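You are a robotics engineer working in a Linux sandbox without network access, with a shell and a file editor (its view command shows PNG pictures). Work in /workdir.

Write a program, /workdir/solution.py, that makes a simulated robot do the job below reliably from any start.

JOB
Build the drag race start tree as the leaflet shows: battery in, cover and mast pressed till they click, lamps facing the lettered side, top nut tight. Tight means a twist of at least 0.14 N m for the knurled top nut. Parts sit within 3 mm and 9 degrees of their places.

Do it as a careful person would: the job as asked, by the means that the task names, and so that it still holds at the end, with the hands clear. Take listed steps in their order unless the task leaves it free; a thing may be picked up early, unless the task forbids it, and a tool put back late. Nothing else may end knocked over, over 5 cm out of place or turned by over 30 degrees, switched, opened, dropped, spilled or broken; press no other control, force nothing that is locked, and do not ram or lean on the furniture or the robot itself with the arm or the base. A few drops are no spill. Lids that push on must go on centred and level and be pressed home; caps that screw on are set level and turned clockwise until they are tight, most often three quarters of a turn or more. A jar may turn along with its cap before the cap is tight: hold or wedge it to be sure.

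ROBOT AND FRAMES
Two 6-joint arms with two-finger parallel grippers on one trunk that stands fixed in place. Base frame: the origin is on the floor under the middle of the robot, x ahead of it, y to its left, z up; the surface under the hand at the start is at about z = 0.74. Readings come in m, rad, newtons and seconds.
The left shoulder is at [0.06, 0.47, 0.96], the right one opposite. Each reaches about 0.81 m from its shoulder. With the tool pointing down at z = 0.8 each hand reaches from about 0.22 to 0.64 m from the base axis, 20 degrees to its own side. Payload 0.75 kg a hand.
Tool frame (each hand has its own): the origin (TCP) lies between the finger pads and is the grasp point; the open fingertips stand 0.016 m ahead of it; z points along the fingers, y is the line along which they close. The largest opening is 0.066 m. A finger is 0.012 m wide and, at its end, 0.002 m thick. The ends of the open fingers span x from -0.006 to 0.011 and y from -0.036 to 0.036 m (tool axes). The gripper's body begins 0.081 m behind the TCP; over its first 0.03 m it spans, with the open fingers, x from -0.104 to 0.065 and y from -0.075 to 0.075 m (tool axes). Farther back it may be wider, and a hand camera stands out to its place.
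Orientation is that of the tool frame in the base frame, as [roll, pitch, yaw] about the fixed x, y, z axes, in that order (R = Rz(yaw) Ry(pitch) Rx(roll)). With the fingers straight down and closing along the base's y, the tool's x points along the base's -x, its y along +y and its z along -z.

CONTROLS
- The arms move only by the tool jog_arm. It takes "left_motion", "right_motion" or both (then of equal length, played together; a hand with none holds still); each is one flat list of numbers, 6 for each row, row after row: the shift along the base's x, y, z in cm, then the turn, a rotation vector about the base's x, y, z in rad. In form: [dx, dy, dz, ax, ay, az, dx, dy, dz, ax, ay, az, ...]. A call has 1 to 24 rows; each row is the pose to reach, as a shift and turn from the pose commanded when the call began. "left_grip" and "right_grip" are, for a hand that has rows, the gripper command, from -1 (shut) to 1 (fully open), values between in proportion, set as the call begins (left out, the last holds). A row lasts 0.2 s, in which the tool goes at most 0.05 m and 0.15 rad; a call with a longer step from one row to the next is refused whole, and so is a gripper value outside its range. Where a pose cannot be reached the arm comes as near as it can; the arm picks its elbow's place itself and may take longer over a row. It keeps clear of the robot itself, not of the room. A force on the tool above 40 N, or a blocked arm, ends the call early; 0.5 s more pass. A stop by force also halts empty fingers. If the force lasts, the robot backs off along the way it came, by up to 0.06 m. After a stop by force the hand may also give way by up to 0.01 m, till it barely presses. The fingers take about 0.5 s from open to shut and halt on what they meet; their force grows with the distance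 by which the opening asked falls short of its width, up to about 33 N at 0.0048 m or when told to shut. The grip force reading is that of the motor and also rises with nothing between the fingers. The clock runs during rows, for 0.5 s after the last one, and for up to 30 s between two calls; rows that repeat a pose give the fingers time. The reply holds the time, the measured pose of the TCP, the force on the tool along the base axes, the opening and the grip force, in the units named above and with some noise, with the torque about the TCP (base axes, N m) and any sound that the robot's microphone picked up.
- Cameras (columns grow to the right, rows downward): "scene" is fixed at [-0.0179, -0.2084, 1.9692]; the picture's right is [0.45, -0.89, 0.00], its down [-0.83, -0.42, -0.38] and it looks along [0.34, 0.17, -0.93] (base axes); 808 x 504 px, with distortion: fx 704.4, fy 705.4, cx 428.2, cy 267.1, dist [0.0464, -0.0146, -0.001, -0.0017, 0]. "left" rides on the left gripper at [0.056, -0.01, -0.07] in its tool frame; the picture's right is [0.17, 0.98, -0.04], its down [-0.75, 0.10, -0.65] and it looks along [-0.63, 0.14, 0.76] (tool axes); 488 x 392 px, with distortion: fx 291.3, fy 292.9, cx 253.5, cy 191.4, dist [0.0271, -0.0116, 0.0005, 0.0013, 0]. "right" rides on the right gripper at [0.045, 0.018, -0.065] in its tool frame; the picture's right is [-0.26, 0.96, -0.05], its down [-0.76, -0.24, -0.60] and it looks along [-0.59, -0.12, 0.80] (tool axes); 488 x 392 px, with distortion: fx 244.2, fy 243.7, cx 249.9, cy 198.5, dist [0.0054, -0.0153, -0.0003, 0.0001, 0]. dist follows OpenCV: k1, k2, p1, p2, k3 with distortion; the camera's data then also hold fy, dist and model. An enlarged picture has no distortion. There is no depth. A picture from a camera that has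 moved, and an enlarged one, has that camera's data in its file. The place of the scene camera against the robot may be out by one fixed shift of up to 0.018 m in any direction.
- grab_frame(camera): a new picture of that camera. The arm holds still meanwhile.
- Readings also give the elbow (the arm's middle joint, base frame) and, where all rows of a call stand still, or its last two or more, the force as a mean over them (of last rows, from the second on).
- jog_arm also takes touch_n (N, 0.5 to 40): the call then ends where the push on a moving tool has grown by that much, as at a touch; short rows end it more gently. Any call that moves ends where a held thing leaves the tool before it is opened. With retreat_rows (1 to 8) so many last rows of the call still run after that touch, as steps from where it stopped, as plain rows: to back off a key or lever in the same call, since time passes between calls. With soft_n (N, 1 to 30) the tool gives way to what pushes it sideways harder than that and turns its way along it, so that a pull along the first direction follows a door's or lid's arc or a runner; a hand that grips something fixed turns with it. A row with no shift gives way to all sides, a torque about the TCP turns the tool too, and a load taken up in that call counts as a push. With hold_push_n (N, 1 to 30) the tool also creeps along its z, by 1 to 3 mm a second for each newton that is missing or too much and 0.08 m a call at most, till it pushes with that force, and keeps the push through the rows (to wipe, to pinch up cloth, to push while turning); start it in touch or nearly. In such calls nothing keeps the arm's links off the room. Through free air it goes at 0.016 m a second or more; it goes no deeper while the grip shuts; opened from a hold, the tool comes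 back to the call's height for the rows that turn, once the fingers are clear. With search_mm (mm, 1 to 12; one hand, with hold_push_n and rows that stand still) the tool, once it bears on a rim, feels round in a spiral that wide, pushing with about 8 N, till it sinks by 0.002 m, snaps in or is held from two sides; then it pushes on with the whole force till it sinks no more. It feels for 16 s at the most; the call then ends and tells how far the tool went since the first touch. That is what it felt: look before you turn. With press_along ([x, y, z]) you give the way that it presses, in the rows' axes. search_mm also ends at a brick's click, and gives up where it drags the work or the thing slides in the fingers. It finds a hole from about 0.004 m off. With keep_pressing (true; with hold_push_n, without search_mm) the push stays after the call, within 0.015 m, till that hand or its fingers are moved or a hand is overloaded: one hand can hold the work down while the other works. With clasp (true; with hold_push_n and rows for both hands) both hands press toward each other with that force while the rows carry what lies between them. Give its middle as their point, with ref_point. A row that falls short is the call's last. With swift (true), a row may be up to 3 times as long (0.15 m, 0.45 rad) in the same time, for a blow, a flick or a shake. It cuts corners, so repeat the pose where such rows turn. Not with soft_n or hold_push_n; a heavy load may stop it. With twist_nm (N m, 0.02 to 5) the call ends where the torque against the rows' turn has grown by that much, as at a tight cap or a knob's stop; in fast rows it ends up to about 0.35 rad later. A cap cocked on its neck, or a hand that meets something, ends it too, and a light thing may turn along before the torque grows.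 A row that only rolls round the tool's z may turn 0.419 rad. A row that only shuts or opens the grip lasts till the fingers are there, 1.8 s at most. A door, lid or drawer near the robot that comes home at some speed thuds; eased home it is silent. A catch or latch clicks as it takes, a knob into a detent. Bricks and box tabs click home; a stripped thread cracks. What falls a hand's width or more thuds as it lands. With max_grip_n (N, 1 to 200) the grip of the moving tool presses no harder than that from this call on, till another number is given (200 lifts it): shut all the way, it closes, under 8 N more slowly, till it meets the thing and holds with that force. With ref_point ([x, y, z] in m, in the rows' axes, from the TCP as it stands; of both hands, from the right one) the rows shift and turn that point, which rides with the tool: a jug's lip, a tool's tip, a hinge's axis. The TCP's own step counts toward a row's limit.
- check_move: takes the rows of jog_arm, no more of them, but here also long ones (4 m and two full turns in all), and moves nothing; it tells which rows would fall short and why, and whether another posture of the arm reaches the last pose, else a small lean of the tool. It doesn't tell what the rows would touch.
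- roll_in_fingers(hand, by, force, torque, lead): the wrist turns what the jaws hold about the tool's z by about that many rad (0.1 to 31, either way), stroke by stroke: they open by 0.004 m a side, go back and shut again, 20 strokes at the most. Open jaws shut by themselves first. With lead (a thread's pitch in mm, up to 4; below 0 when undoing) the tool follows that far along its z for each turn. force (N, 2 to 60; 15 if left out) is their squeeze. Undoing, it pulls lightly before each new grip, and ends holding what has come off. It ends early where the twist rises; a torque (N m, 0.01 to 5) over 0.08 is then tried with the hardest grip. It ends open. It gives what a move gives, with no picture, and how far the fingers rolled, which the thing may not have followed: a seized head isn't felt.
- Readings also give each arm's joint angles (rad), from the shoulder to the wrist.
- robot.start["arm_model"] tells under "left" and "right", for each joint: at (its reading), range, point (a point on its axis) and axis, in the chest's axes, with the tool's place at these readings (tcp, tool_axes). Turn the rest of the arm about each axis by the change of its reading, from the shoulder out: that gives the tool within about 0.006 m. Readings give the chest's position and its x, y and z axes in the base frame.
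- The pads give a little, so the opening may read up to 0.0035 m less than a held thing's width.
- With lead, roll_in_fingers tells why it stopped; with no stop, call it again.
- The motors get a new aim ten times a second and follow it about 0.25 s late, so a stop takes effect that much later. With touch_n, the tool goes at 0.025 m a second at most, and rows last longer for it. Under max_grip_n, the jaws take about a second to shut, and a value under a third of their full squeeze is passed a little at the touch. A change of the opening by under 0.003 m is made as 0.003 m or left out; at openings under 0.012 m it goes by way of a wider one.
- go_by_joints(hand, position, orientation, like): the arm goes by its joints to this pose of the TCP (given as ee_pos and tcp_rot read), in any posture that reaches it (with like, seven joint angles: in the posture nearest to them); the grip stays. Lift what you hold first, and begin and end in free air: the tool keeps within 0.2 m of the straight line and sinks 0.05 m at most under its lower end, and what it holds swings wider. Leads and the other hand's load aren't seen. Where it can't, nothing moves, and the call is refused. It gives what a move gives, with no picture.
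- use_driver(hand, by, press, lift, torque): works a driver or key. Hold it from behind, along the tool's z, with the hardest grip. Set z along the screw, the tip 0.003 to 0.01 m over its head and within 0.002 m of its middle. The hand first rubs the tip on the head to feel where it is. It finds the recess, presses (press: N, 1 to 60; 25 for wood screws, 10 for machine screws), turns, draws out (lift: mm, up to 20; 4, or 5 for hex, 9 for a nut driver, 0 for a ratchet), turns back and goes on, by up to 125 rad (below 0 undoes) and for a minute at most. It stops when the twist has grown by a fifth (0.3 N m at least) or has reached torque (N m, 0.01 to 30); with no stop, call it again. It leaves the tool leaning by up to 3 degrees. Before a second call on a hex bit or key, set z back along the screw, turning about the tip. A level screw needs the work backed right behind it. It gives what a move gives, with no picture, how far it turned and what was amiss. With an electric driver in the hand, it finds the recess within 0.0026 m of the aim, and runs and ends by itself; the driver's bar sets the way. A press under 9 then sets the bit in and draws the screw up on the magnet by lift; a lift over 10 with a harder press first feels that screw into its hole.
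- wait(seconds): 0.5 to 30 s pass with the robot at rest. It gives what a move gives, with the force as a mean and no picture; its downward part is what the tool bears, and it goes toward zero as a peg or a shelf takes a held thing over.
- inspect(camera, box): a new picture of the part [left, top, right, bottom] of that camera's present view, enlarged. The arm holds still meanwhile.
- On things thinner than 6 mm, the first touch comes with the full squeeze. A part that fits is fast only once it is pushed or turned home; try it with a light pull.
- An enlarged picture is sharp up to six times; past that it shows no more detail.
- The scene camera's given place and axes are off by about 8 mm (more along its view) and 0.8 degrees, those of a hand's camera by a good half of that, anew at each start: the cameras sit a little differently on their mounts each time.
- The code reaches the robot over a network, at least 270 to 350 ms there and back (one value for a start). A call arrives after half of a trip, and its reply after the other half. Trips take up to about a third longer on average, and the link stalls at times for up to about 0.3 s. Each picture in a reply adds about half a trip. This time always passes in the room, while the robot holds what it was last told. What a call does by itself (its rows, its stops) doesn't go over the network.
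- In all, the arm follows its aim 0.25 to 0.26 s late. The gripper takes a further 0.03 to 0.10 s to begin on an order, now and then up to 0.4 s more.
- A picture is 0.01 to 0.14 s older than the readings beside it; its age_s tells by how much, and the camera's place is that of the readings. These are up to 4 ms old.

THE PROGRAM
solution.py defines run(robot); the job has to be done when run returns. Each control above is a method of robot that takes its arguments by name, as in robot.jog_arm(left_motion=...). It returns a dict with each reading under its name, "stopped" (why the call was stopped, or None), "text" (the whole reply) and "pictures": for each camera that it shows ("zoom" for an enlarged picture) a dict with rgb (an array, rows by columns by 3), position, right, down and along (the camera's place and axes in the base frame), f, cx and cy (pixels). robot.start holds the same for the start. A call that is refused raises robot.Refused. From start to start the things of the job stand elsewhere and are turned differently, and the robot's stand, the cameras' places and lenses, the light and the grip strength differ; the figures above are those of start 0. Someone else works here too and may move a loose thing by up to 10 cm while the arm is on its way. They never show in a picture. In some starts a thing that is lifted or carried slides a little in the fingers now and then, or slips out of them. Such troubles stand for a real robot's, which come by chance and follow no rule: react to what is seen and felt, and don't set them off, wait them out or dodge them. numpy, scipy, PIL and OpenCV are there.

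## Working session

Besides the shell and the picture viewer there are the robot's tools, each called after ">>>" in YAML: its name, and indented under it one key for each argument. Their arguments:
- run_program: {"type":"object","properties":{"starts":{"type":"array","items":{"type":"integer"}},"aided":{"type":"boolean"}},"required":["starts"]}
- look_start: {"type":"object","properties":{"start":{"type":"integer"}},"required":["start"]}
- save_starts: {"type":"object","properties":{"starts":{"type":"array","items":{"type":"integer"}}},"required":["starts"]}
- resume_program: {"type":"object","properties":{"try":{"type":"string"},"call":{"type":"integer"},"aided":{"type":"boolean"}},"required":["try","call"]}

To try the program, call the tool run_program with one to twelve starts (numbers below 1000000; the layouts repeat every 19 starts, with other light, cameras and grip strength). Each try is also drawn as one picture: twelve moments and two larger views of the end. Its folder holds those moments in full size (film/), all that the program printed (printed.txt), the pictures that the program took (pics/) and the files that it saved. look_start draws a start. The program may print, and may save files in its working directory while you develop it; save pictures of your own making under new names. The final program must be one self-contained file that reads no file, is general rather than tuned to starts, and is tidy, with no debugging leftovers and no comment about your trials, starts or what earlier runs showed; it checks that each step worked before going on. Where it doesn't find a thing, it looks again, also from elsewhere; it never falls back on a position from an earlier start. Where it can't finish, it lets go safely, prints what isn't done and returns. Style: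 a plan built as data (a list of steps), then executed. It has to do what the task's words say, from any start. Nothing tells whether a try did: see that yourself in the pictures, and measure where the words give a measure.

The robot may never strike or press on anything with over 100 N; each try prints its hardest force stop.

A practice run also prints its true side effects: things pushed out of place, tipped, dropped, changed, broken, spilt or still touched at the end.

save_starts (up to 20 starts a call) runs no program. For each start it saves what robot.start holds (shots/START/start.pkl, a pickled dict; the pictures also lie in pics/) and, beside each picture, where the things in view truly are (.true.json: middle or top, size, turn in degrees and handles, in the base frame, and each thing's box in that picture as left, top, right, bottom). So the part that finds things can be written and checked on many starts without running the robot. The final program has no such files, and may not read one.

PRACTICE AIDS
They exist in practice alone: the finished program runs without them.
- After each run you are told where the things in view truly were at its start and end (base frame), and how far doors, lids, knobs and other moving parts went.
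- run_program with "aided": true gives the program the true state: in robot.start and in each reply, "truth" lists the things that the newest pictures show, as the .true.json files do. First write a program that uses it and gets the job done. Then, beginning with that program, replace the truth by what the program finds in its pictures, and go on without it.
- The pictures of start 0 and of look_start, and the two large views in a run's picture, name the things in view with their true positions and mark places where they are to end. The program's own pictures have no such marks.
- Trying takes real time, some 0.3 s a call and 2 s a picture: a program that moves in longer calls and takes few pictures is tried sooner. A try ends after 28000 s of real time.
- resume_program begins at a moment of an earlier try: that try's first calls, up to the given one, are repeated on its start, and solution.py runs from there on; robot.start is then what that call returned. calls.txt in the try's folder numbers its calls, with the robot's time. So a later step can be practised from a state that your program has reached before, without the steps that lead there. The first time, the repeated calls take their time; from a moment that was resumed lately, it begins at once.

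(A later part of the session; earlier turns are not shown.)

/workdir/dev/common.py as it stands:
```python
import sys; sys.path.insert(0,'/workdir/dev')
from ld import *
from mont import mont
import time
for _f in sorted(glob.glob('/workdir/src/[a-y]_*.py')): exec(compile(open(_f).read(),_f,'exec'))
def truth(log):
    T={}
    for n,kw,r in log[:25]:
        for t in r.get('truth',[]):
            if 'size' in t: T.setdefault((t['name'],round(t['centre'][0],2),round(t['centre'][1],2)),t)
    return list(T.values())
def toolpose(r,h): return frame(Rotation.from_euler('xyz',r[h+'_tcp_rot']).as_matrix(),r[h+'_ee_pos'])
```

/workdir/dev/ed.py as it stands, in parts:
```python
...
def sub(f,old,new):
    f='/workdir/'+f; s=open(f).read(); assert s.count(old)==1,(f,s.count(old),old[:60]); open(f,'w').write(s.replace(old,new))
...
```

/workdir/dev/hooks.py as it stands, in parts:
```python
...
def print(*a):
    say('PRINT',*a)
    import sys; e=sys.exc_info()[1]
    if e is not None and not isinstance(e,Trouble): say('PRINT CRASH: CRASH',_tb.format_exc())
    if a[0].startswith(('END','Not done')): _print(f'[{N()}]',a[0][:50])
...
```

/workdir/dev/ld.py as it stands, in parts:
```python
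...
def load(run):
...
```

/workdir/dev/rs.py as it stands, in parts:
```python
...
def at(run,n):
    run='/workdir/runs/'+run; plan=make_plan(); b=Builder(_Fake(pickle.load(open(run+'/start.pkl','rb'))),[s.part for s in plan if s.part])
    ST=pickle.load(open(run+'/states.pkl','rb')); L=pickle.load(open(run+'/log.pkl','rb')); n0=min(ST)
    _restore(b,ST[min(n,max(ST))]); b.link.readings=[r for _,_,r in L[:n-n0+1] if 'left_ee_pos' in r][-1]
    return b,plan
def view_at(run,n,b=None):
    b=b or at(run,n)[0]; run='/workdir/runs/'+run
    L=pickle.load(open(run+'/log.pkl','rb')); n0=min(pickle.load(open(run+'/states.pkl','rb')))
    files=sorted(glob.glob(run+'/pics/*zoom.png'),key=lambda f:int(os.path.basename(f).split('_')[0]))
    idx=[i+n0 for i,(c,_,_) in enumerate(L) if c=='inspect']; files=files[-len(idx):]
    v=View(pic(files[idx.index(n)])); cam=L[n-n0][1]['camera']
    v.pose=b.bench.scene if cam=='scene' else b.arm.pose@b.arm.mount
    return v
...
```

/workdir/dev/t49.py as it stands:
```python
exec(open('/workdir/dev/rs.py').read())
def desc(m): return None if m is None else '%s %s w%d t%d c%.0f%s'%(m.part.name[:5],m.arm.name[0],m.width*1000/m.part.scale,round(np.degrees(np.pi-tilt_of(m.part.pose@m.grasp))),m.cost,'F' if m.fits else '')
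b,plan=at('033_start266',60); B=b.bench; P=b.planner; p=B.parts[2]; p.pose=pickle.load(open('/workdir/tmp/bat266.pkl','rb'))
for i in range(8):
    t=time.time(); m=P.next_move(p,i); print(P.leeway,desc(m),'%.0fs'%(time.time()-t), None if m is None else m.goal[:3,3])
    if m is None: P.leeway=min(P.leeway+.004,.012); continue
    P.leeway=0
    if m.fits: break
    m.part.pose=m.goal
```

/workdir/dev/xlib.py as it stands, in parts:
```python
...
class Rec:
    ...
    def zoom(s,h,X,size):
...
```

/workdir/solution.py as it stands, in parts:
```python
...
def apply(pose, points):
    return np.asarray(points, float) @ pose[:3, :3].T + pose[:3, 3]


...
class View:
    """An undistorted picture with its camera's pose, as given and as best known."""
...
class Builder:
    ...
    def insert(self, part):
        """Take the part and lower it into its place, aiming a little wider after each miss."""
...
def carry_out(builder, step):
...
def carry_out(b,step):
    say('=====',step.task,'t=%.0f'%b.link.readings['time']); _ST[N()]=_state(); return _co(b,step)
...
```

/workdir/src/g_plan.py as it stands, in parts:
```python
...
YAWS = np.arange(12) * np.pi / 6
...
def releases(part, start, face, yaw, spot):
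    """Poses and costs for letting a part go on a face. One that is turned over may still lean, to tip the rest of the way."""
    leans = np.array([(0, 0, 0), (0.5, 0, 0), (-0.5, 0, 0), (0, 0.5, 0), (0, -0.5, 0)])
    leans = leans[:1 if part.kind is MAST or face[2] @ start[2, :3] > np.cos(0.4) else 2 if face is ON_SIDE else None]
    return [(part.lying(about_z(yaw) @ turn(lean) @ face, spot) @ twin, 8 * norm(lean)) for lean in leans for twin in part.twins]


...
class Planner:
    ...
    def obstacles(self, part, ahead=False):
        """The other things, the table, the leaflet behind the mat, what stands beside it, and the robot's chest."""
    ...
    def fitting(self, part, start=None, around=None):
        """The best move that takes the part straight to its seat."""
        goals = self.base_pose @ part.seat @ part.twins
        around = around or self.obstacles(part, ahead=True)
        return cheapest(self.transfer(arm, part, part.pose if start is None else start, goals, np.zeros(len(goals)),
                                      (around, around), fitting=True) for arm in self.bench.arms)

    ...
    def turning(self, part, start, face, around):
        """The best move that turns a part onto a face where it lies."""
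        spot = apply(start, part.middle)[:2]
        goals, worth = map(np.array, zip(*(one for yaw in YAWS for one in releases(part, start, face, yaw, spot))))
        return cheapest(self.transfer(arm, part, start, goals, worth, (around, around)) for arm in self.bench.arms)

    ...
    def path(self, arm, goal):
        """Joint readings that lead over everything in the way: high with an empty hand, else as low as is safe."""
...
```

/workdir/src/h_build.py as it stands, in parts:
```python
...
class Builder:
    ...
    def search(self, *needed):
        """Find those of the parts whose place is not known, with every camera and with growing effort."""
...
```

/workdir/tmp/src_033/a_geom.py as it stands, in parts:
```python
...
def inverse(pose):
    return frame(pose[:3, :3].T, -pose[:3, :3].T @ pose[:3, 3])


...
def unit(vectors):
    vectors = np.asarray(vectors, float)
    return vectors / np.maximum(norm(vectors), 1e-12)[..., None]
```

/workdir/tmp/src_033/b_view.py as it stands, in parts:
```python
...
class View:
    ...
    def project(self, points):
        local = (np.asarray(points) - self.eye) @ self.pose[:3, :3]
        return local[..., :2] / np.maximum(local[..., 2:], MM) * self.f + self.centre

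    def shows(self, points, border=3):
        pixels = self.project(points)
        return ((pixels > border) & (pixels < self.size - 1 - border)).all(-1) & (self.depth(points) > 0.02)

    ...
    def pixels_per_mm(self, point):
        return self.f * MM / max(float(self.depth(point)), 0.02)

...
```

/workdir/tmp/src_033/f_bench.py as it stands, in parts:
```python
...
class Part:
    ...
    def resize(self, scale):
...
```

```bash
cd /workdir && sleep 45; cat tmp/f0.txt tmp/f1.txt | cut -c1-170
```

```text
221 battery 5 OK  ['batte r w48 t75 c19', 'batte r w26 t0 c4F'] 2s [ 0.34 -0.04]
221 cover 2 OK  ['cover r w39 t135 c26', 'cover r w39 t45 c12', 'cover r w39 t15 c3F'] 33s [0.41 0.02]
221 mast 1 OK  ['mast r w12 t60 c15F'] 3s [ 0.37 -0.1 ]
221 mast 1 OK  ['mast r w12 t60 c15F'] 2s [ 0.39 -0.14]
221 green pod 3 OK  ['green r w22 t46 c21', 'green r w22 t15 c3F'] 1s [ 0.53 -0.08]
221 nut 1 OK  ['nut r w27 t60 c18', 'nut r w27 t0 c5F'] 37s [0.39 0.12]
226 battery 5 OK  ['batte l w48 t75 c22', 'batte r w26 t15 c9F'] 3s [0.28 0.15]
226 cover 3 BAD ['mast r w12 t60 c30', None] 10s [ 0.45 -0.17]
226 mast 1 OK  ['mast r w12 t90 c19', 'mast l w12 t60 c15F'] 0s [ 0.39 -0.21]
226 mast 1 OK  ['mast l w12 t60 c15F'] 1s [0.43 0.06]
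226 green pod 4 OK  ['green r w58 t75 c23', 'green r w22 t0 c4F'] 4s [ 0.31 -0.1 ]
226 nut 2 OK  ['nut r w27 t135 c26', 'nut r w27 t45 c14', 'nut r w27 t15 c6', 'nut r w27 t0 c2F'] 105s [ 0.3 -0.2]
236 battery 2 OK  ['batte r w26 t135 c27', 'batte r w26 t75 c13', 'batte r w26 t15 c3F'] 27s [ 0.35 -0.12]
236 cover 3 OK  ['cover l w61 t60 c26', 'cover r w39 t0 c4F'] 1s [0.55 0.23]
236 mast 1 OK  ['mast r w12 t60 c19F'] 0s [ 0.35 -0.12]
236 mast 1 OK  ['mast r w12 t90 c20', 'mast r w12 t45 c16F'] 0s [0.49 0.  ]
236 green pod 2 OK  ['green l w58 t150 c31', 'green r w58 t135 c31', 'green r w58 t75 c16', 'green r w58 t15 c5F'] 42s [0.35 0.28]
236 nut 1 OK  ['nut l w27 t90 c18', 'nut r w27 t75 c14', 'nut r w27 t0 c4F'] 168s [0.35 0.21]
238 battery 1 OK  ['batte l w26 t75 c15', 'batte r w26 t0 c4F'] 2s [0.5  0.16]
238 cover 2 OK  ['cover r w39 t180 c18', 'cover r w39 t135 c27', 'cover l w39 t75 c15', 'cover r w39 t15 c3F'] 62s [ 0.51 -0.3 ]
238 mast 1 BAD [None] 0s [ 0.61 -0.14]
238 mast 1 OK  ['mast r w12 t90 c24', 'mast r w12 t60 c14F'] 0s [ 0.53 -0.21]
238 green pod 3 OK  ['green r w22 t46 c25', 'green r w22 t15 c3F'] 2s [ 0.41 -0.26]
223 battery 3 OK  ['batte r w48 t75 c19', 'batte r w26 t0 c5F'] 3s [ 0.34 -0.05]
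223 cover 2 OK  ['cover r w39 t134 c41', 'cover l w39 t75 c13', 'cover r w39 t15 c3F'] 35s [ 0.33 -0.11]
223 mast 1 OK  ['mast r w12 t90 c24', 'mast r w12 t60 c14F'] 1s [0.49 0.06]
223 mast 1 OK  ['mast r w12 t90 c17', 'mast r w12 t60 c14F'] 1s [ 0.29 -0.12]
223 green pod 4 OK  ['green l w58 t75 c19', 'green r w22 t0 c5F'] 2s [0.42 0.29]
223 nut 1 OK  ['nut r w27 t75 c20', 'nut r w27 t0 c4F'] 19s [ 0.36 -0.17]
230 battery 2 OK  ['batte l w26 t150 c33', 'batte r w26 t75 c13', 'batte r w26 t30 c6', 'batte r w26 t0 c1F'] 31s [0.38 0.19]
230 cover 2 OK  ['cover r w39 t180 c16', 'cover r w39 t135 c25', 'cover r w39 t75 c13', 'cover r w39 t30 c5', 'cover r w39 t0 c1F'] 75s [ 0.37 -0.15]
230 mast 1 OK  ['mast r w12 t90 c18', 'mast r w12 t60 c15F'] 1s [ 0.45 -0.04]
230 mast 1 OK  ['mast r w12 t90 c18', 'mast r w12 t45 c15F'] 1s [ 0.43 -0.07]
230 green pod 5 OK  ['green l w22 t45 c18', 'green r w22 t15 c3F'] 2s [0.41 0.27]
230 nut 2 OK  ['nut r w27 t135 c27', 'nut r w27 t60 c14', 'nut r w27 t30 c6', 'nut r w27 t0 c2F'] 189s [0.29 0.22]
237 battery 3 OK  ['batte l w48 t75 c20', 'batte l w26 t0 c5F'] 2s [0.4  0.29]
237 cover 1 OK  ['cover l w39 t45 c13', 'cover l w39 t15 c4F'] 2s [0.5  0.29]
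237 mast 1 OK  ['mast l w12 t75 c22', 'mast l w12 t60 c14F'] 2s [0.48 0.01]
237 mast 1 BAD [None] 0s [0.58 0.15]
237 green pod 4 OK  ['green l w58 t45 c15', 'green l w58 t15 c6F'] 1s [0.36 0.36]
237 nut 2 OK  ['nut l w26 t135 c26', 'nut l w26 t45 c13', 'nut l w26 t0 c5F'] 135s [0.37 0.07]
219 battery 1 OK  ['batte l w26 t75 c18', 'batte r w26 t0 c6F'] 1s [0.46 0.14]
219 cover 2 OK  ['cover r w39 t135 c28', 'cover r w39 t75 c16', 'cover r w39 t30 c8', 'cover r w39 t0 c3F'] 13s [ 0.5  -0.24]
219 mast 1 OK  ['mast r w12 t60 c16F'] 0s [ 0.54 -0.29]
219 mast 1 OK  ['mast r w12 t90 c17', 'mast r w12 t60 c14F'] 0s [ 0.51 -0.28]
219 green pod 4 OK  ['green r w58 t45 c19', 'green r w58 t15 c7F'] 1s [ 0.55 -0.16]
```

```bash
cd /workdir && cat >> dev/t49.py <<'EOF'
print(P.site, p.pose, desc(P.fitting(p)), desc(P.fitting(p,p.pose,P.obstacles(p,ahead=True))), m.fits)
EOF
OMP_NUM_THREADS=1 python3 dev/t49.py | tail -8; sed -n '/def next_move/,/def shut_in/p' src/g_plan.py
```

```text
0 batte r w26 t1 c7 1s [ 0.45 -0.28  0.01]
0 batte r w26 t1 c7 1s [ 0.45 -0.28  0.01]
0 batte r w26 t1 c7 1s [ 0.45 -0.28  0.01]
0 batte r w26 t1 c7 1s [ 0.45 -0.28  0.01]
None [[-0.    0.88  0.48  0.45]
 [-1.   -0.   -0.   -0.28]
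 [ 0.   -0.48  0.88  0.01]
 [ 0.    0.    0.    1.  ]] None None False
    def next_move(self, part, ferried):
        """The move that fits the part, or one that prepares for that; None if there is neither."""
        direct = self.fitting(part)
        if direct is not None and (ferried or direct.cost < 2 * CARRY_COST):
            return direct
        detour = self.ferrying(part)
        if direct is not None and (detour is None or direct.cost < detour.cost + CARRY_COST):
            return direct
        return detour or self.unblocking(part)

    def shut_in(self, part):
```

```bash
cd /workdir && python3 - <<'EOF'
import sys; sys.path.insert(0,'dev')
from ed import *
sub('src/g_plan.py','''        spot = apply(start, part.middle)[:2]
        goals, worth = map(np.array, zip(*(one for yaw in YAWS for one in releases(part, start, face, yaw, spot))))
''','''        spot, yaws = apply(start, part.middle)[:2], YAWS[::1 + len(part.twins) // 6]
        goals, worth = map(np.array, zip(*(one for yaw in yaws for one in releases(part, start, face, yaw, spot))))
''')
EOF
cat dev/e2.py | head -20; cat dev/build.sh
cat > dev/e3.py <<'EOF'
RESUME=('033_start266',53)
def experiment(b,plan):
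    import pickle,glob,json
    from PIL import Image
    d='/workdir/runs/033_start266'
    L=pickle.load(open(d+'/log.pkl','rb'))
    files=sorted(glob.glob(d+'/pics/*zoom.png'),key=lambda f:int(f.split('/')[-1].split('_')[0]))
    vs=[]
    for f,(c,kw,r) in zip(files,[e for e in L[:12] if e[0]=='inspect']):
        v=View(dict(r['pictures']['zoom'],rgb=np.array(Image.open(f).convert('RGB')))); v.pose=b.bench.scene; vs.append(v)
    b.bench.first_views=vs
    for s in plan[1:4]:
        if not carry_out(b,s): break
EOF
dev/build.sh dev/e3.py; grep -n "RESUME" solution.py | head
```

```text
RESUME=('023_start1',616)
def experiment(b,plan):
    part=plan[-1].part
    arm=b.arm; bench=b.bench
    def tr(): arm.picture(); say([(t['name'][-4:],t['centre'],t['yaw'],t.get('tilt')) for t in b.link.robot.truth if 'nut' in t['name'] or 'tree base' in t['name']])
    def st(): return '%.3f:%.2f'%(arm.q[5],arm.reading('moment')[2])
    arm.press(-8*UP)
    for k in range(4):
        o=[]
        for i in range(12): arm.roll(0.03,0.03); o.append(st())
        say(*o,'Fz',arm.reading('ft_force')[2],'T %.2f'%((arm.aim-arm.q)[5]*10.4)); tr()
    o=[]
    for i in range(24): arm.roll(-0.03,0.03); o.append(st())
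    say(*o); tr()
#!/bin/bash
# build.sh [extra files...] : concatenate sources, extras, and dev hooks
cd /workdir; cat src/[a-y]_*.py "$@" dev/hooks.py > solution.py; python3 -c "import ast;ast.parse(open('solution.py').read())"
2447:RESUME=('033_start266',53)
2465:RESUME=globals().get('RESUME')
2577:        if RESUME:
2578:            d,R.n0=RESUME; R.start=_pk.load(open(f'/workdir/runs/{d}/start.pkl','rb')); plan=make_plan()
```

>>> resume_program:
  try: "033_start266"
  call: 53

```text
start 266: the program ran to its end; ended at 841 s after 174 calls; force stops 0; side effects: none; picture: runs/034_start266/film.png
truly, at the start (base frame, m): start tree base middle [0.399, -0.147, 0.759], turned -115.0 degrees; block battery middle [0.599, -0.163, 0.749], turned 127.0 degrees; red lamp pod middle [0.473, 0.19, 0.751], turned 99.0 degrees; green lamp pod middle [0.505, 0.067, 0.751], turned 78.0 degrees; amber lamp pod middle [0.302, 0.135, 0.751], turned -14.0 degrees; amber lamp pod middle [0.342, -0.023, 0.751], turned 98.0 degrees; amber lamp pod middle [0.535, 0.135, 0.751], turned 122.0 degrees; white lamp pod middle [0.431, 0.287, 0.751], turned 139.0 degrees; battery cover middle [0.415, 0.036, 0.752], turned 84.0 degrees; square mast middle [0.528, -0.111, 0.825], turned -78.0 degrees; knurled top nut middle [0.529, -0.028, 0.75], turned -66.0 degrees; boxed car middle [0.578, -0.345, 0.753], turned -32.0 degrees; start tree leaflet middle [0.682, 0.096, 0.871], turned -78.0 degrees; flat teal box left front ear middle [0.476, -0.452, 0.74], turned to -0.0 degrees (shut 90.0, open 0.0); flat teal box left side middle [0.567, -0.432, 0.74], turned to 0.0 degrees (shut 90.0, open 0.0); flat teal box left back ear middle [0.655, -0.413, 0.74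], turned to 0.0 degrees (shut 90.0, open 0.0)
truly, at the end (base frame, m): start tree base middle [0.378, 0.013, 0.759], turned -115.0 degrees; block battery middle [0.625, -0.17, 0.749], turned -43.0 degrees; red lamp pod middle [0.473, 0.19, 0.751], turned 99.0 degrees; green lamp pod middle [0.505, 0.067, 0.751], turned 78.0 degrees; amber lamp pod middle [0.302, 0.135, 0.751], turned -14.0 degrees; amber lamp pod middle [0.293, 0.233, 0.751], turned 102.0 degrees; amber lamp pod middle [0.535, 0.135, 0.751], turned 122.0 degrees; white lamp pod middle [0.431, 0.287, 0.751], turned 139.0 degrees; battery cover middle [0.377, 0.203, 0.752], turned -138.0 degrees; square mast middle [0.528, -0.111, 0.825], turned -78.0 degrees; knurled top nut middle [0.529, -0.028, 0.75], turned -66.0 degrees; boxed car middle [0.578, -0.345, 0.753], turned -32.0 degrees; flat teal box left back ear middle [0.655, -0.413, 0.74], turned to 0.0 degrees (shut 90.0, open 0.0); start tree leaflet middle [0.682, 0.096, 0.871], turned -78.0 degrees; flat teal box left lid wing middle [0.744, -0.404, 0.74], turned to 0.0 degrees (shut 90.0, open 0.0); flat teal box left side middle [0.567, -0.432, 0.74], turned to 0.0 degrees (shut 90.0, open 0.0)
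truly, parts that move: flat teal box left front ear turns from 90 (shut) to 0 (open) degrees: -0 at the start, -0 to -0 on the way, -0 at the end; flat teal box left side turns from 90 (shut) to 0 (open) degrees: 0 at the start, 0 to 0 on the way, 0 at the end; flat teal box left back ear turns from 90 (shut) to 0 (open) degrees: 0 at the start, 0 to 0 on the way, 0 at the end; flat teal box inner wall turns from 90 (shut) to 0 (open) degrees: 0 at the start, 0 to 0 on the way, 0 at the end; flat teal box wall top turns from 90 (shut) to 0 (open) degrees: -0 at the start, -0 to -0 on the way, -0 at the end; flat teal box front wall turns from 90 (shut) to 0 (open) degrees: -0 at the start, -0 to -0 on the way, -0 at the end; flat teal box right side turns from 90 (shut) to 0 (open) degrees: 0 at the start, 0 to 0 on the way, 0 at the end; flat teal box left lid wing turns from 90 (shut) to 0 (open) degrees: 0 at the start, 0 to 0 on the way, 0 at the end
[227] END real 1026 s cpu 536 s
```

```bash
cd /workdir && grep -v -e learn -e cand -e home_in runs/034_start266/trace.txt | cut -c1-150; ls runs/034_start266/*batt*
```

```text
[53] ===== bring the base within reach t=179
[53] SEARCH
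[60] find: missing [] scale 1.008
[60] PRINT bring the base within reach: no way was found to move the battery
[60] SEARCH
[67] find: missing [] scale 1.008
[67] PICK cover left w39 tilt0 cost5.3
[71]   refit cover True 0.97/322 [ 0.1 -0.2  0.  -0.   0.  -0. ]
[84] gripped w 38.6 28.3
[85] SETDOWN cover [ -2.3 170.3  -0.   -0.    0.  138.6]
[88]   held cover 0.96/298 0.96/298 [-0.5  0.3  2.8 -0.1 -0.7 -0.2]
[96]   refit cover True 0.85/322 [-0.3  1.5 -0.  -0.  -0.  -0.3]
[96] SEARCH
[96] PICK amber pod left w22 tilt0 cost4.8
[99]   refit amber pod True 0.90/308 [-0.  -0.2  0.   0.  -0.   0.1]
[107] gripped w 21.1 28.0
[108] SETDOWN amber pod [  6.2 262.6  -0.   -0.    0.    3.9]
[110]   held amber pod 0.88/248 0.88/248 [ 0.2  0.3 -0.2 -0.5  0.2 -0.1]
[118]   refit amber pod True 0.85/308 [-0.1 -1.3  0.  -0.  -0.   0.2]
[118] SEARCH
[118] PICK base right w28 tilt15 cost6.0
[124]   refit base True 0.75/188 [ 0.  -0.2  0.   0.  -0.   0.1]
[131] gripped w 28.1 27.5
[131] DRAG [ 14.99 165.18  -0.  ]
[145]   dragged [ 15.4 164.4   0.1  -0.3  -0.4   0.6] [ -8.3 -19.7  -0.9]
[149]   refit base True 0.77/184 [-1.7 -3.4  0.   0.  -0.  -0.2]
[149] PRINT bring the base within reach: no way was found to move the battery
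[152] SEARCH
[162] find: missing [] scale 1.008
[162] ===== lay the battery in its bay t=480
[162] SEARCH
[162] PICK battery right w26 tilt165 cost25.2
[166]   refit battery True 0.13/143 0.08/143 0.23/103 0.25/132 0.20/128 0.16/128 0.21/225 0.23/228 0.32/152 0.29/152 0.69/129 0.69/129 [ 8.   5.4 -2. 
[166] PRINT lay the battery in its bay: the battery lies otherwise than it seemed
[169] SEARCH
[169] PRINT lay the battery in its bay: no way was found to move the battery
[172] SEARCH
[182] find: missing [] scale 1.008
[182] PICK battery right w26 tilt165 cost23.7
[186]   refit battery True 0.46/214 0.38/129 0.34/130 0.37/136 0.32/136 0.19/210 0.16/210 0.32/136 0.33/176 0.27/124 0.25/124 0.71/129 [ 9.1  6.  -3.1
[186] PRINT lay the battery in its bay: the battery lies otherwise than it seemed
[189] SEARCH
[189] PRINT lay the battery in its bay: no way was found to move the battery
[192] SEARCH
[202] find: missing [] scale 1.008
[202] PICK battery right w26 tilt165 cost23.3
[206]   refit battery True 0.40/131 0.18/165 0.17/131 0.34/130 0.11/130 0.09/116 -0.17/116 0.27/138 0.23/138 0.05/204 0.04/204 0.71/129 [ 8.5  5.6 -2.
[206] PRINT lay the battery in its bay: the battery lies otherwise than it seemed
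[209] SEARCH
[209] PICK battery right w26 tilt165 cost26.6
[213]   refit battery True 0.32/129 0.27/129 0.24/208 0.21/208 0.27/150 0.23/150 0.32/204 0.27/204 0.22/150 0.19/150 0.70/125 0.71/136 [-23.6 -15.9  1
[213] PRINT lay the battery in its bay: the battery lies otherwise than it seemed
[216] SEARCH
[216] PICK battery right w26 tilt135 cost42.8
[220]   refit battery True 0.16/143 0.14/135 0.24/197 0.35/198 0.20/121 0.17/115 0.30/131 0.25/131 0.30/132 0.39/132 0.54/97 0.58/99 [  21.9   15.4   
[220] PRINT lay the battery in its bay: the battery lies otherwise than it seemed
[223] SEARCH
[223] PICK battery right w26 tilt161L cost30.0
[227]   refit battery True 0.42/132 0.28/130 0.23/130 0.41/126 0.30/131 0.16/221 0.12/225 0.50/212 0.35/218 0.30/150 0.26/150 0.61/100 [-7.3 -5.  -0. 
[227] PRINT lay the battery in its bay: the battery lies otherwise than it seemed
[227] PRINT END real 1026 s cpu 536 s pics 49
runs/034_start266/dbg_0166_refit_battery.jpg
runs/034_start266/dbg_0186_refit_battery.jpg
runs/034_start266/dbg_0206_refit_battery.jpg
runs/034_start266/dbg_0213_refit_battery.jpg
runs/034_start266/dbg_0220_refit_battery.jpg
runs/034_start266/dbg_0227_refit_battery.jpg
```

```bash
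cd /workdir && python3 - <<'EOF'
import cv2,numpy as np,glob
fs=sorted(glob.glob('runs/034_start266/*refit_battery.jpg'))
ims=[cv2.imread(f) for f in fs]; print(ims[0].shape)
ims=[cv2.resize(i,(560,450)) for i in ims]
cv2.imwrite('tmp/a.png',np.vstack([np.hstack(ims[:3]),np.hstack(ims[3:6])]))
EOF
```

```text
(392, 488, 3)
```

View /workdir/tmp/a.png

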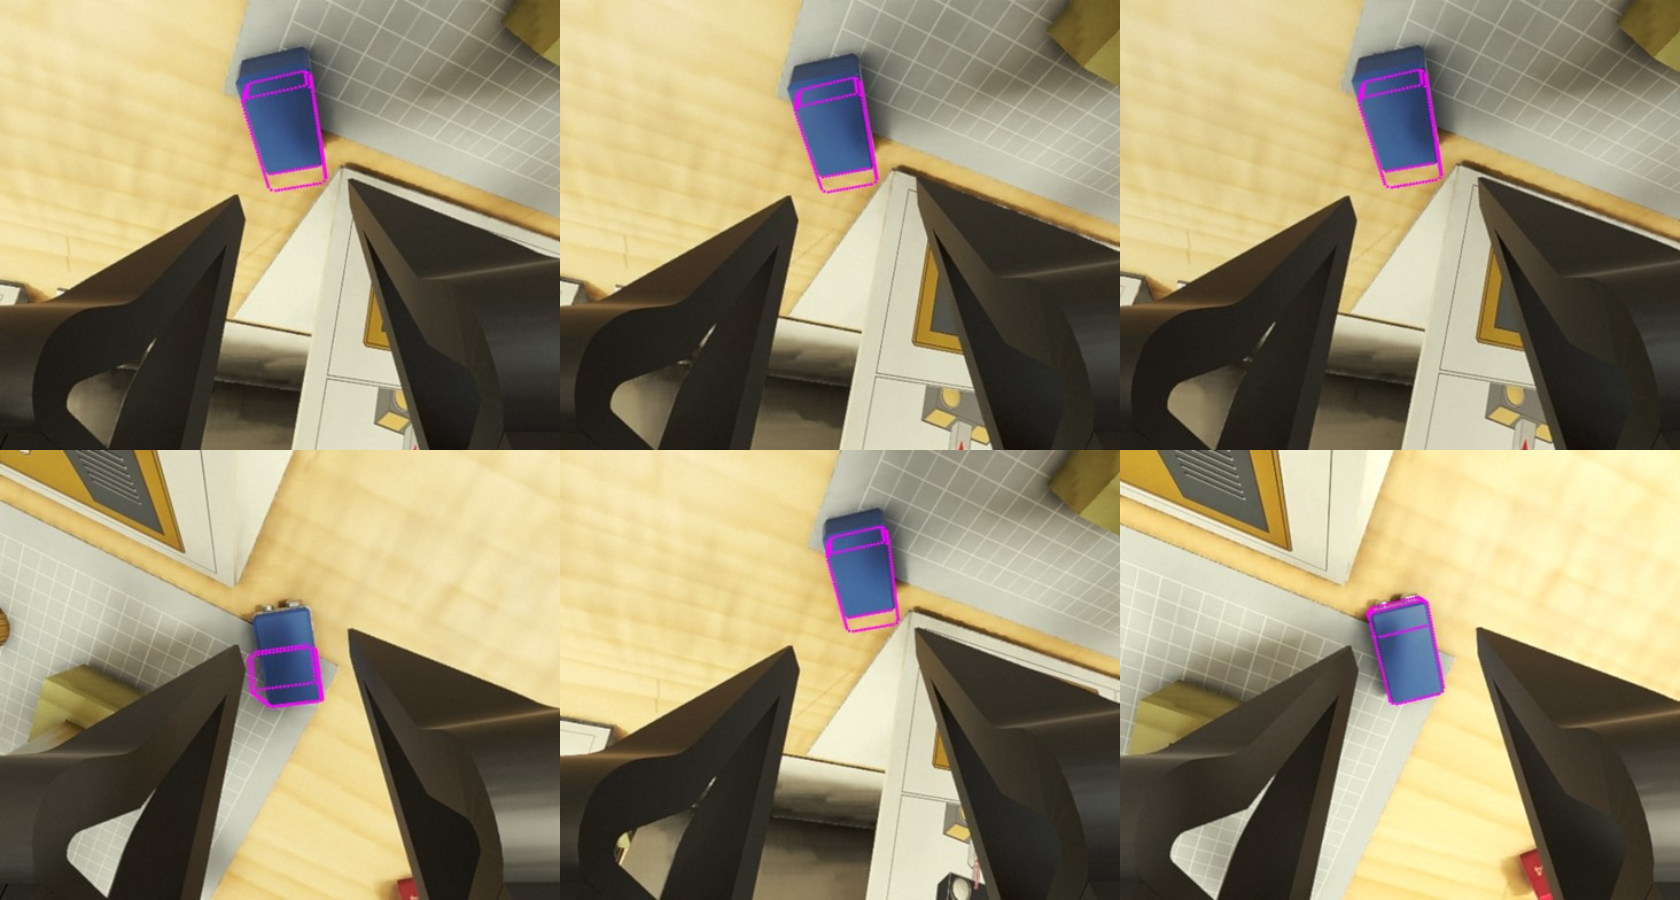

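```bash
cd /workdir && cat > dev/t50.py <<'EOF'
exec(open('/workdir/dev/rs.py').read())
import re
ims=[]
for run in ['033_start%d'%s for s in (251,252,253,254,255,256,257,258,259,268,269)]:
    T=open(f'/workdir/runs/{run}/trace.txt').read()
    n=int(re.search(r'\[(\d+)\] +refit battery',T).group(1)); b,_=at(run,n); p=b.bench.parts[2]
    L=pickle.load(open(f'/workdir/runs/{run}/log.pkl','rb'))
    best=[]
    for k,(c,kw,r) in enumerate(L[:n+1]):
        if c=='inspect' and k>3:
            v=view_at(run,k,b if kw['camera']=='scene' else None)
            if v.shows(apply(p.pose,p.corners),5).all():
                d=unit(apply(inverse(p.pose),v.eye)); best.append((v.pixels_per_mm(p.place)*(abs(d[0])+max(-d[1],0)),k,v))
    if best:
        _,k,v=max(best,key=lambda e:e[0]); c=v.project(p.place); r=int(v.pixels_per_mm(p.place)*38)
        ims.append(cv2.resize(cv2.getRectSubPix(v.rgb[:,:,::-1].copy(),(2*r,2*r),tuple(map(float,c))),(260,260),interpolation=cv2.INTER_CUBIC))
ims=ims[:10]
cv2.imwrite('tmp/a.png',np.vstack([np.hstack(ims[:5]),np.hstack(ims[5:])]))
EOF
OMP_NUM_THREADS=1 python3 dev/t50.py
```

```text
(no output)
```

View /workdir/tmp/a.png

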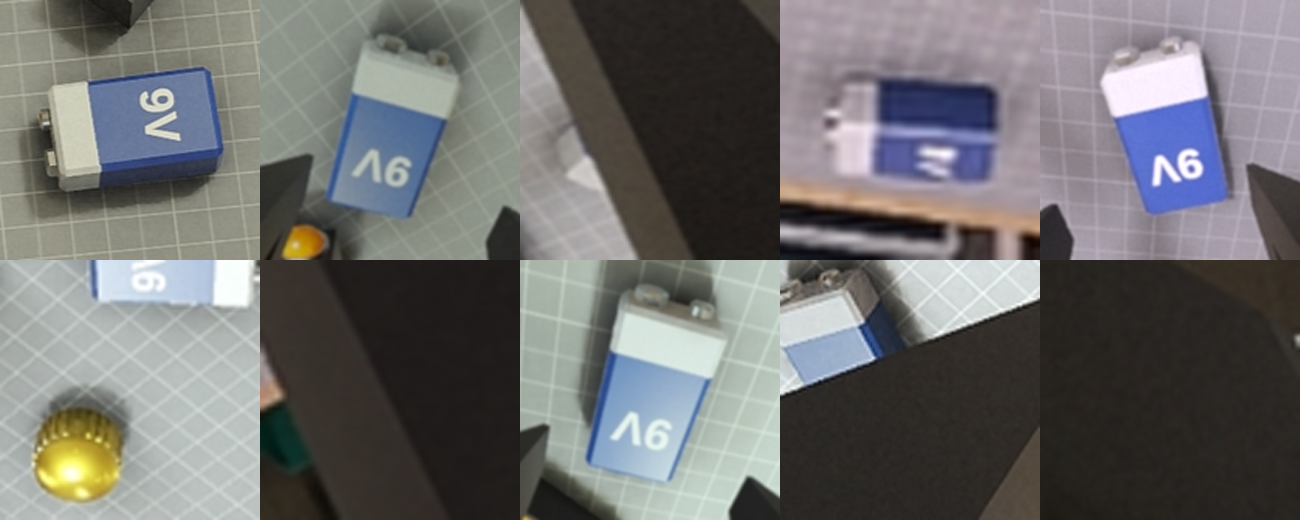

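```bash
cd /workdir && sed -n 1,215p src/c_edges.py
```

```text
# ---------------------------------------------------------------- edge models and their fit to pictures

class Shape:
    """The edges by which a thing is recognised and the convex solids that hide them; built in mm."""

    def __init__(self, spacing=1.5):
        self.spacing = spacing
        self.rows = np.zeros((0, 11))
        self.solids = []

    def line(self, start, end, dark=(0, 0, 0), weight=1.0, radius=0.0):
        """A straight edge; dark points to its darker side. With a radius: the outline of a cylinder."""
        start, end = np.array(start, float), np.array(end, float)
        count = max(1, int(norm(end - start) / self.spacing))
        points = start + np.outer((np.arange(count) + 0.75) / (count + 0.5), end - start)
        rest = np.r_[unit(end - start), dark, weight, radius * MM]
        self.rows = np.vstack([self.rows, np.c_[points * MM, np.tile(rest, (count, 1))]])

    def loop(self, corners, inside=0, weight=1.0):
        """A closed outline whose inside is darker (-1), brighter (1) or either (0)."""
        for start, end in zip(corners, np.roll(corners, -1, 0)):
            self.line(start, end, inside * unit((start + end) / 2 - corners.mean(0)), weight)

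    def solid(self, *outlines):
        planes = ConvexHull(np.vstack(outlines) * MM).equations
        self.solids.append(np.unique(planes.round(7), axis=0))

    def prism(self, lower, upper, weights=(1.0, 1.0, 1.0)):
        """A solid between two outlines, with weights for its lower, rising and upper edges."""
        self.solid(lower, upper)
        self.loop(lower, weight=weights[0])
        self.loop(upper, weight=weights[2])
        for start, end in zip(lower, upper):
            self.line(start, end, weight=weights[1])
        self.rows = self.rows[self.rows[:, 9] > 0]

    def placed(self, pose=np.eye(4), scale=1.0):
        other = Shape()
        axes = pose[:3, :3].T
        other.rows = np.c_[apply(pose, self.rows[:, :3] * scale), self.rows[:, 3:6] @ axes,
                           self.rows[:, 6:9] @ axes, self.rows[:, 9], self.rows[:, 10] * scale]
        for planes in self.solids:
            normals = planes[:, :3] @ axes
            other.solids.append(np.c_[normals, planes[:, 3] * scale - normals @ pose[:3, 3]])
        return other

    def __add__(self, other):
        both = Shape()
        both.rows, both.solids = np.vstack([self.rows, other.rows]), self.solids + other.solids
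        return both

    def seen(self, eye, pose, blockers=()):
        """The rows, in the thing's own frame, of the edge points that can be seen from the eye."""
        rows, local = self.rows.copy(), apply(inverse(pose), eye)
        rows[:, :3] += rows[:, 10:] * unit(np.cross(rows[:, 3:6], rows[:, :3] - local))
        rows = rows[~hidden(local, rows[:, :3], self.solids, -0.1 * MM)]
        return rows[~hidden(eye, apply(pose, rows[:, :3]), blockers, 0.4 * MM)]


def rectangle(half_x, half_y, z, x=0.0, y=0.0):
    return np.array([[x + a * half_x, y + b * half_y, z] for a, b in ((-1, -1), (1, -1), (1, 1), (-1, 1))], float)


def circle(radius, z, sides=24):
    angles = np.arange(sides) * 2 * np.pi / sides
    return np.c_[radius * np.cos(angles), radius * np.sin(angles), np.full(sides, float(z))]


def hidden(eye, points, solids, margin):
    """Which points lie behind or in one of the solids, grown by the margin."""
    behind = np.zeros(len(points), bool)
    for planes in solids:
        rate = (points - eye) @ planes[:, :3].T
        cut = (margin - planes[:, :3] @ eye - planes[:, 3]) / np.where(np.abs(rate) < 1e-12, 1e-12, rate)
        enter = np.where(rate <= -1e-12, cut, 0.0).max(1, initial=0.0)
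        behind |= enter < np.where(rate > -1e-12, cut, 1.0).min(1, initial=1.0)
    return behind


def outline(view, rows, pose):
    """Pixels of edge points, their normals toward the brighter side, and whether that side is known."""
    pixels = view.project(apply(pose, rows[:, :3]))
    along = view.project(apply(pose, rows[:, :3] + 0.1 * MM * rows[:, 3:6])) - pixels
    normals = unit(along)[:, ::-1] * (1, -1)
    dark = ((view.project(apply(pose, rows[:, :3] + 0.1 * MM * rows[:, 6:9])) - pixels) * normals).sum(1)
    return pixels, np.where(dark[:, None] > 0, -normals, normals), rows[:, 6:9].any(1)


def without_grid(view, density):
    """The picture with thin bright lines taken out, on a scale that lifts the dark tones."""
    size = int(np.clip(2 * round(0.45 * density + 0.3) + 1, 3, 9))
    if ("plain", size) not in view.cache:
        opened = cv2.morphologyEx(cv2.GaussianBlur(view.rgb, (0, 0), 0.7), cv2.MORPH_OPEN,
                                  cv2.getStructuringElement(cv2.MORPH_ELLIPSE if size > 3 else cv2.MORPH_RECT, (size, size)))
        view.cache["plain", size] = np.log(opened.astype(np.float32) + 120)
    return view.cache["plain", size]


def edge_maps(view, density, slack):
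    """For 16 signed and 8 unsigned directions, how near (within about slack mm) a matching edge is."""
    factor = min(1.0, round(1.3 / (slack * density), 2))
    if ("edges", factor) not in view.cache:
        image = cv2.resize(without_grid(view, density), None, fx=factor, fy=factor, interpolation=cv2.INTER_AREA)
        gx, gy = cv2.Scharr(image, -1, 1, 0, scale=1 / 16), cv2.Scharr(image, -1, 0, 1, scale=1 / 16)
        size = np.sqrt((gx * gx + gy * gy).mean(2))
        angle = 0.5 * np.arctan2(2 * (gx * gy).sum(2), (gx * gx - gy * gy).sum(2))
        normal = np.dstack([np.cos(angle), np.sin(angle)])
        light = image.max(2)
        angle += np.pi * (cv2.Scharr(light, -1, 1, 0) * normal[..., 0] + cv2.Scharr(light, -1, 0, 1) * normal[..., 1] < 0)
        here = np.indices(size.shape, np.float32)[::-1].transpose(1, 2, 0)
        crest = size >= 0.95 * np.maximum(sample(size, here + normal), sample(size, here - normal))
        strength = crest * np.clip(np.log(np.maximum(size, 1e-6) / 0.012) / np.log(7), 0, 1)
        strength *= cv2.resize(view.telling, size.shape[::-1], interpolation=cv2.INTER_AREA) > 0.7
        maps = np.zeros((24,) + size.shape, np.uint8)
        for k in range(16):
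            match = (240 * strength * np.clip(2 - np.abs(wrap(angle - k * np.pi / 8)) / 0.24, 0, 1)).astype(np.uint8)
            near = cv2.dilate(match, np.ones((3, 3), np.uint8))
            maps[k] = match // 6 + near // 2 + cv2.dilate(near, np.ones((3, 3), np.uint8)) // 3
        maps[16:] = np.maximum(maps[:8], maps[8:16])
        maps[:, [0, -1]] = maps[:, :, [0, -1]] = 0
        view.cache["edges", factor] = maps
    return view.cache["edges", factor], factor


def new_edges(view, earlier):
    """Where the edges of an overhead view are not those of an earlier one from the same place."""
    now, then = (np.dstack(np.gradient(cv2.GaussianBlur(without_grid(one, 2.0), (0, 0), 1.2), axis=(0, 1)))
                 for one in (view, earlier))
    return cv2.blur(((now - then) ** 2 - 0.3 * now ** 2).sum(2), (3, 3)) > 0


def busiest(view, count):
    """The pixels round which an overhead view has the most edges."""
    maps, factor = edge_maps(view, 2.0, 1.6)
    crowd = cv2.GaussianBlur(maps.max(0).astype(np.float32) ** 2, (0, 0), 10)
    for _ in range(count):
        pixel = cv2.minMaxLoc(crowd)[3]
        cv2.circle(crowd, pixel, 35, 0, -1)
        yield np.array(pixel) / factor


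def map_index(normals, signed):
    step = np.round(np.arctan2(normals[:, 1], normals[:, 0]) / (np.pi / 8)).astype(int)
    return np.where(signed, step % 16, 16 + step % 8)


def thinned(rows, count):
    """So many rows, drawn evenly by their weight."""
    total = np.cumsum(rows[:, 9])
    return rows[np.searchsorted(total, (np.arange(count) + 0.5) / count * total[-1])]


def matches(view, shape, pose, offsets, slack, blockers=(), count=120):
    """How well the picture bears out the thing at the pose moved by each offset, from 0 to 1."""
    rows = shape.seen(view.eye, pose, blockers)
    rows = rows[view.shows(apply(pose, rows[:, :3]))]
    if len(rows) < 8:
        return np.zeros(len(offsets))
    rows = thinned(rows, count)
    points = apply(pose, rows[:, :3])
    density = 1.25 ** round(np.log(view.pixels_per_mm(points.mean(0))) / np.log(1.25))
    maps, factor = edge_maps(view, density, slack)
    pixels = ((view.project(points + offsets[:, None]) + 0.5) * factor).astype(int)
    pixels = np.clip(pixels, 0, np.array(maps.shape[:0:-1]) - 1)
    return maps[map_index(*outline(view, rows, pose)[1:]), pixels[..., 1], pixels[..., 0]].mean(1) / 240


def lattice(reach, step, first=(1, 0, 0), second=(0, 1, 0)):
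    ticks = np.arange(-round(reach / step), round(reach / step) + 1) * step
    return (ticks[:, None, None] * np.array(first) + ticks[None, :, None] * np.array(second)).reshape(-1, 3)


def seek(view, shape, pose, reach, swing, plane=np.eye(3), blockers=()):
    """The best match among shifts along the plane's first two axes and turns about its third."""
    middle = apply(pose, shape.rows[:, :3].mean(0))
    size = norm(np.cross(apply(pose, shape.rows[:, :3]) - middle, plane[:, 2])).max()
    for slack in (1.6, 0.7):
        offsets = lattice(reach, slack * MM, plane[:, 0], plane[:, 1])
        step = 1.5 * slack * MM / size
        found = []
        for angle in np.arange(-round(swing / step), round(swing / step) + 1) * step:
            turned = shift(*middle) @ frame(turn(plane[:, 2] * angle)) @ shift(*-middle) @ pose
            scores = matches(view, shape, turned, offsets, slack, blockers) - 0.5 * norm(offsets) - 0.02 * abs(angle)
            found.append((scores.max(), offsets[scores.argmax()], turned))
        _, offset, turned = max(found, key=lambda entry: entry[0])
        pose, middle = shift(*offset) @ turned, middle + offset
        reach, swing = min(reach, 2.1 * MM), min(swing, step)
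    return pose


def sweep(view, shape, rest, low, high, period):
    """(Score, pose) pairs of a thing that rests so in a rectangle of an overhead view, the likeliest first."""
    maps, factor = edge_maps(view, 2.0, 1.6)
    middle = apply(rest, shape.rows[:, :3]).mean(0)
    size = norm((apply(rest, shape.rows[:, :3]) - middle)[:, :2]).max()
    step = MM / (view.pixels_per_mm(middle) * factor)
    half = int(np.clip(0.07 * view.eye[2], 0.025, 0.05) / step)
    windows = sliding_window_view(np.pad(maps, ((0, 0), (2 * half,) * 2, (2 * half,) * 2)), (2 * half + 1,) * 2, (1, 2))
    found = []
    ticks = [np.arange(0, b - a + step, 2 * half * step) for a, b in zip(low, high)]
    for x, y in product(*(tick + (a + b - tick[-1]) / 2 for tick, a, b in zip(ticks, low, high))):
        for yaw in np.arange(0, period, 3.5 * MM / size):
            pose = upright((x, y, 0), yaw) @ rest
            rows = shape.seen(view.eye, pose)
            pixels, normals, signed = outline(view, thinned(rows, 80), pose)
            pixels = np.clip(((pixels + 0.5) * factor).astype(int) + half, 0, np.array(windows.shape[2:0:-1]) - 1)
            scores = windows[map_index(normals, signed), pixels[:, 1], pixels[:, 0]].sum(0, np.int32)
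            for _ in range(2):
                i, j = np.unravel_index(scores.argmax(), scores.shape)
                found.append((scores[i, j], shift((half - i) * step, (half - j) * step) @ pose))
                scores[max(i - 12, 0):i + 12, max(j - 12, 0):j + 12] = 0
    return sorted(found, key=lambda entry: -entry[0])
```

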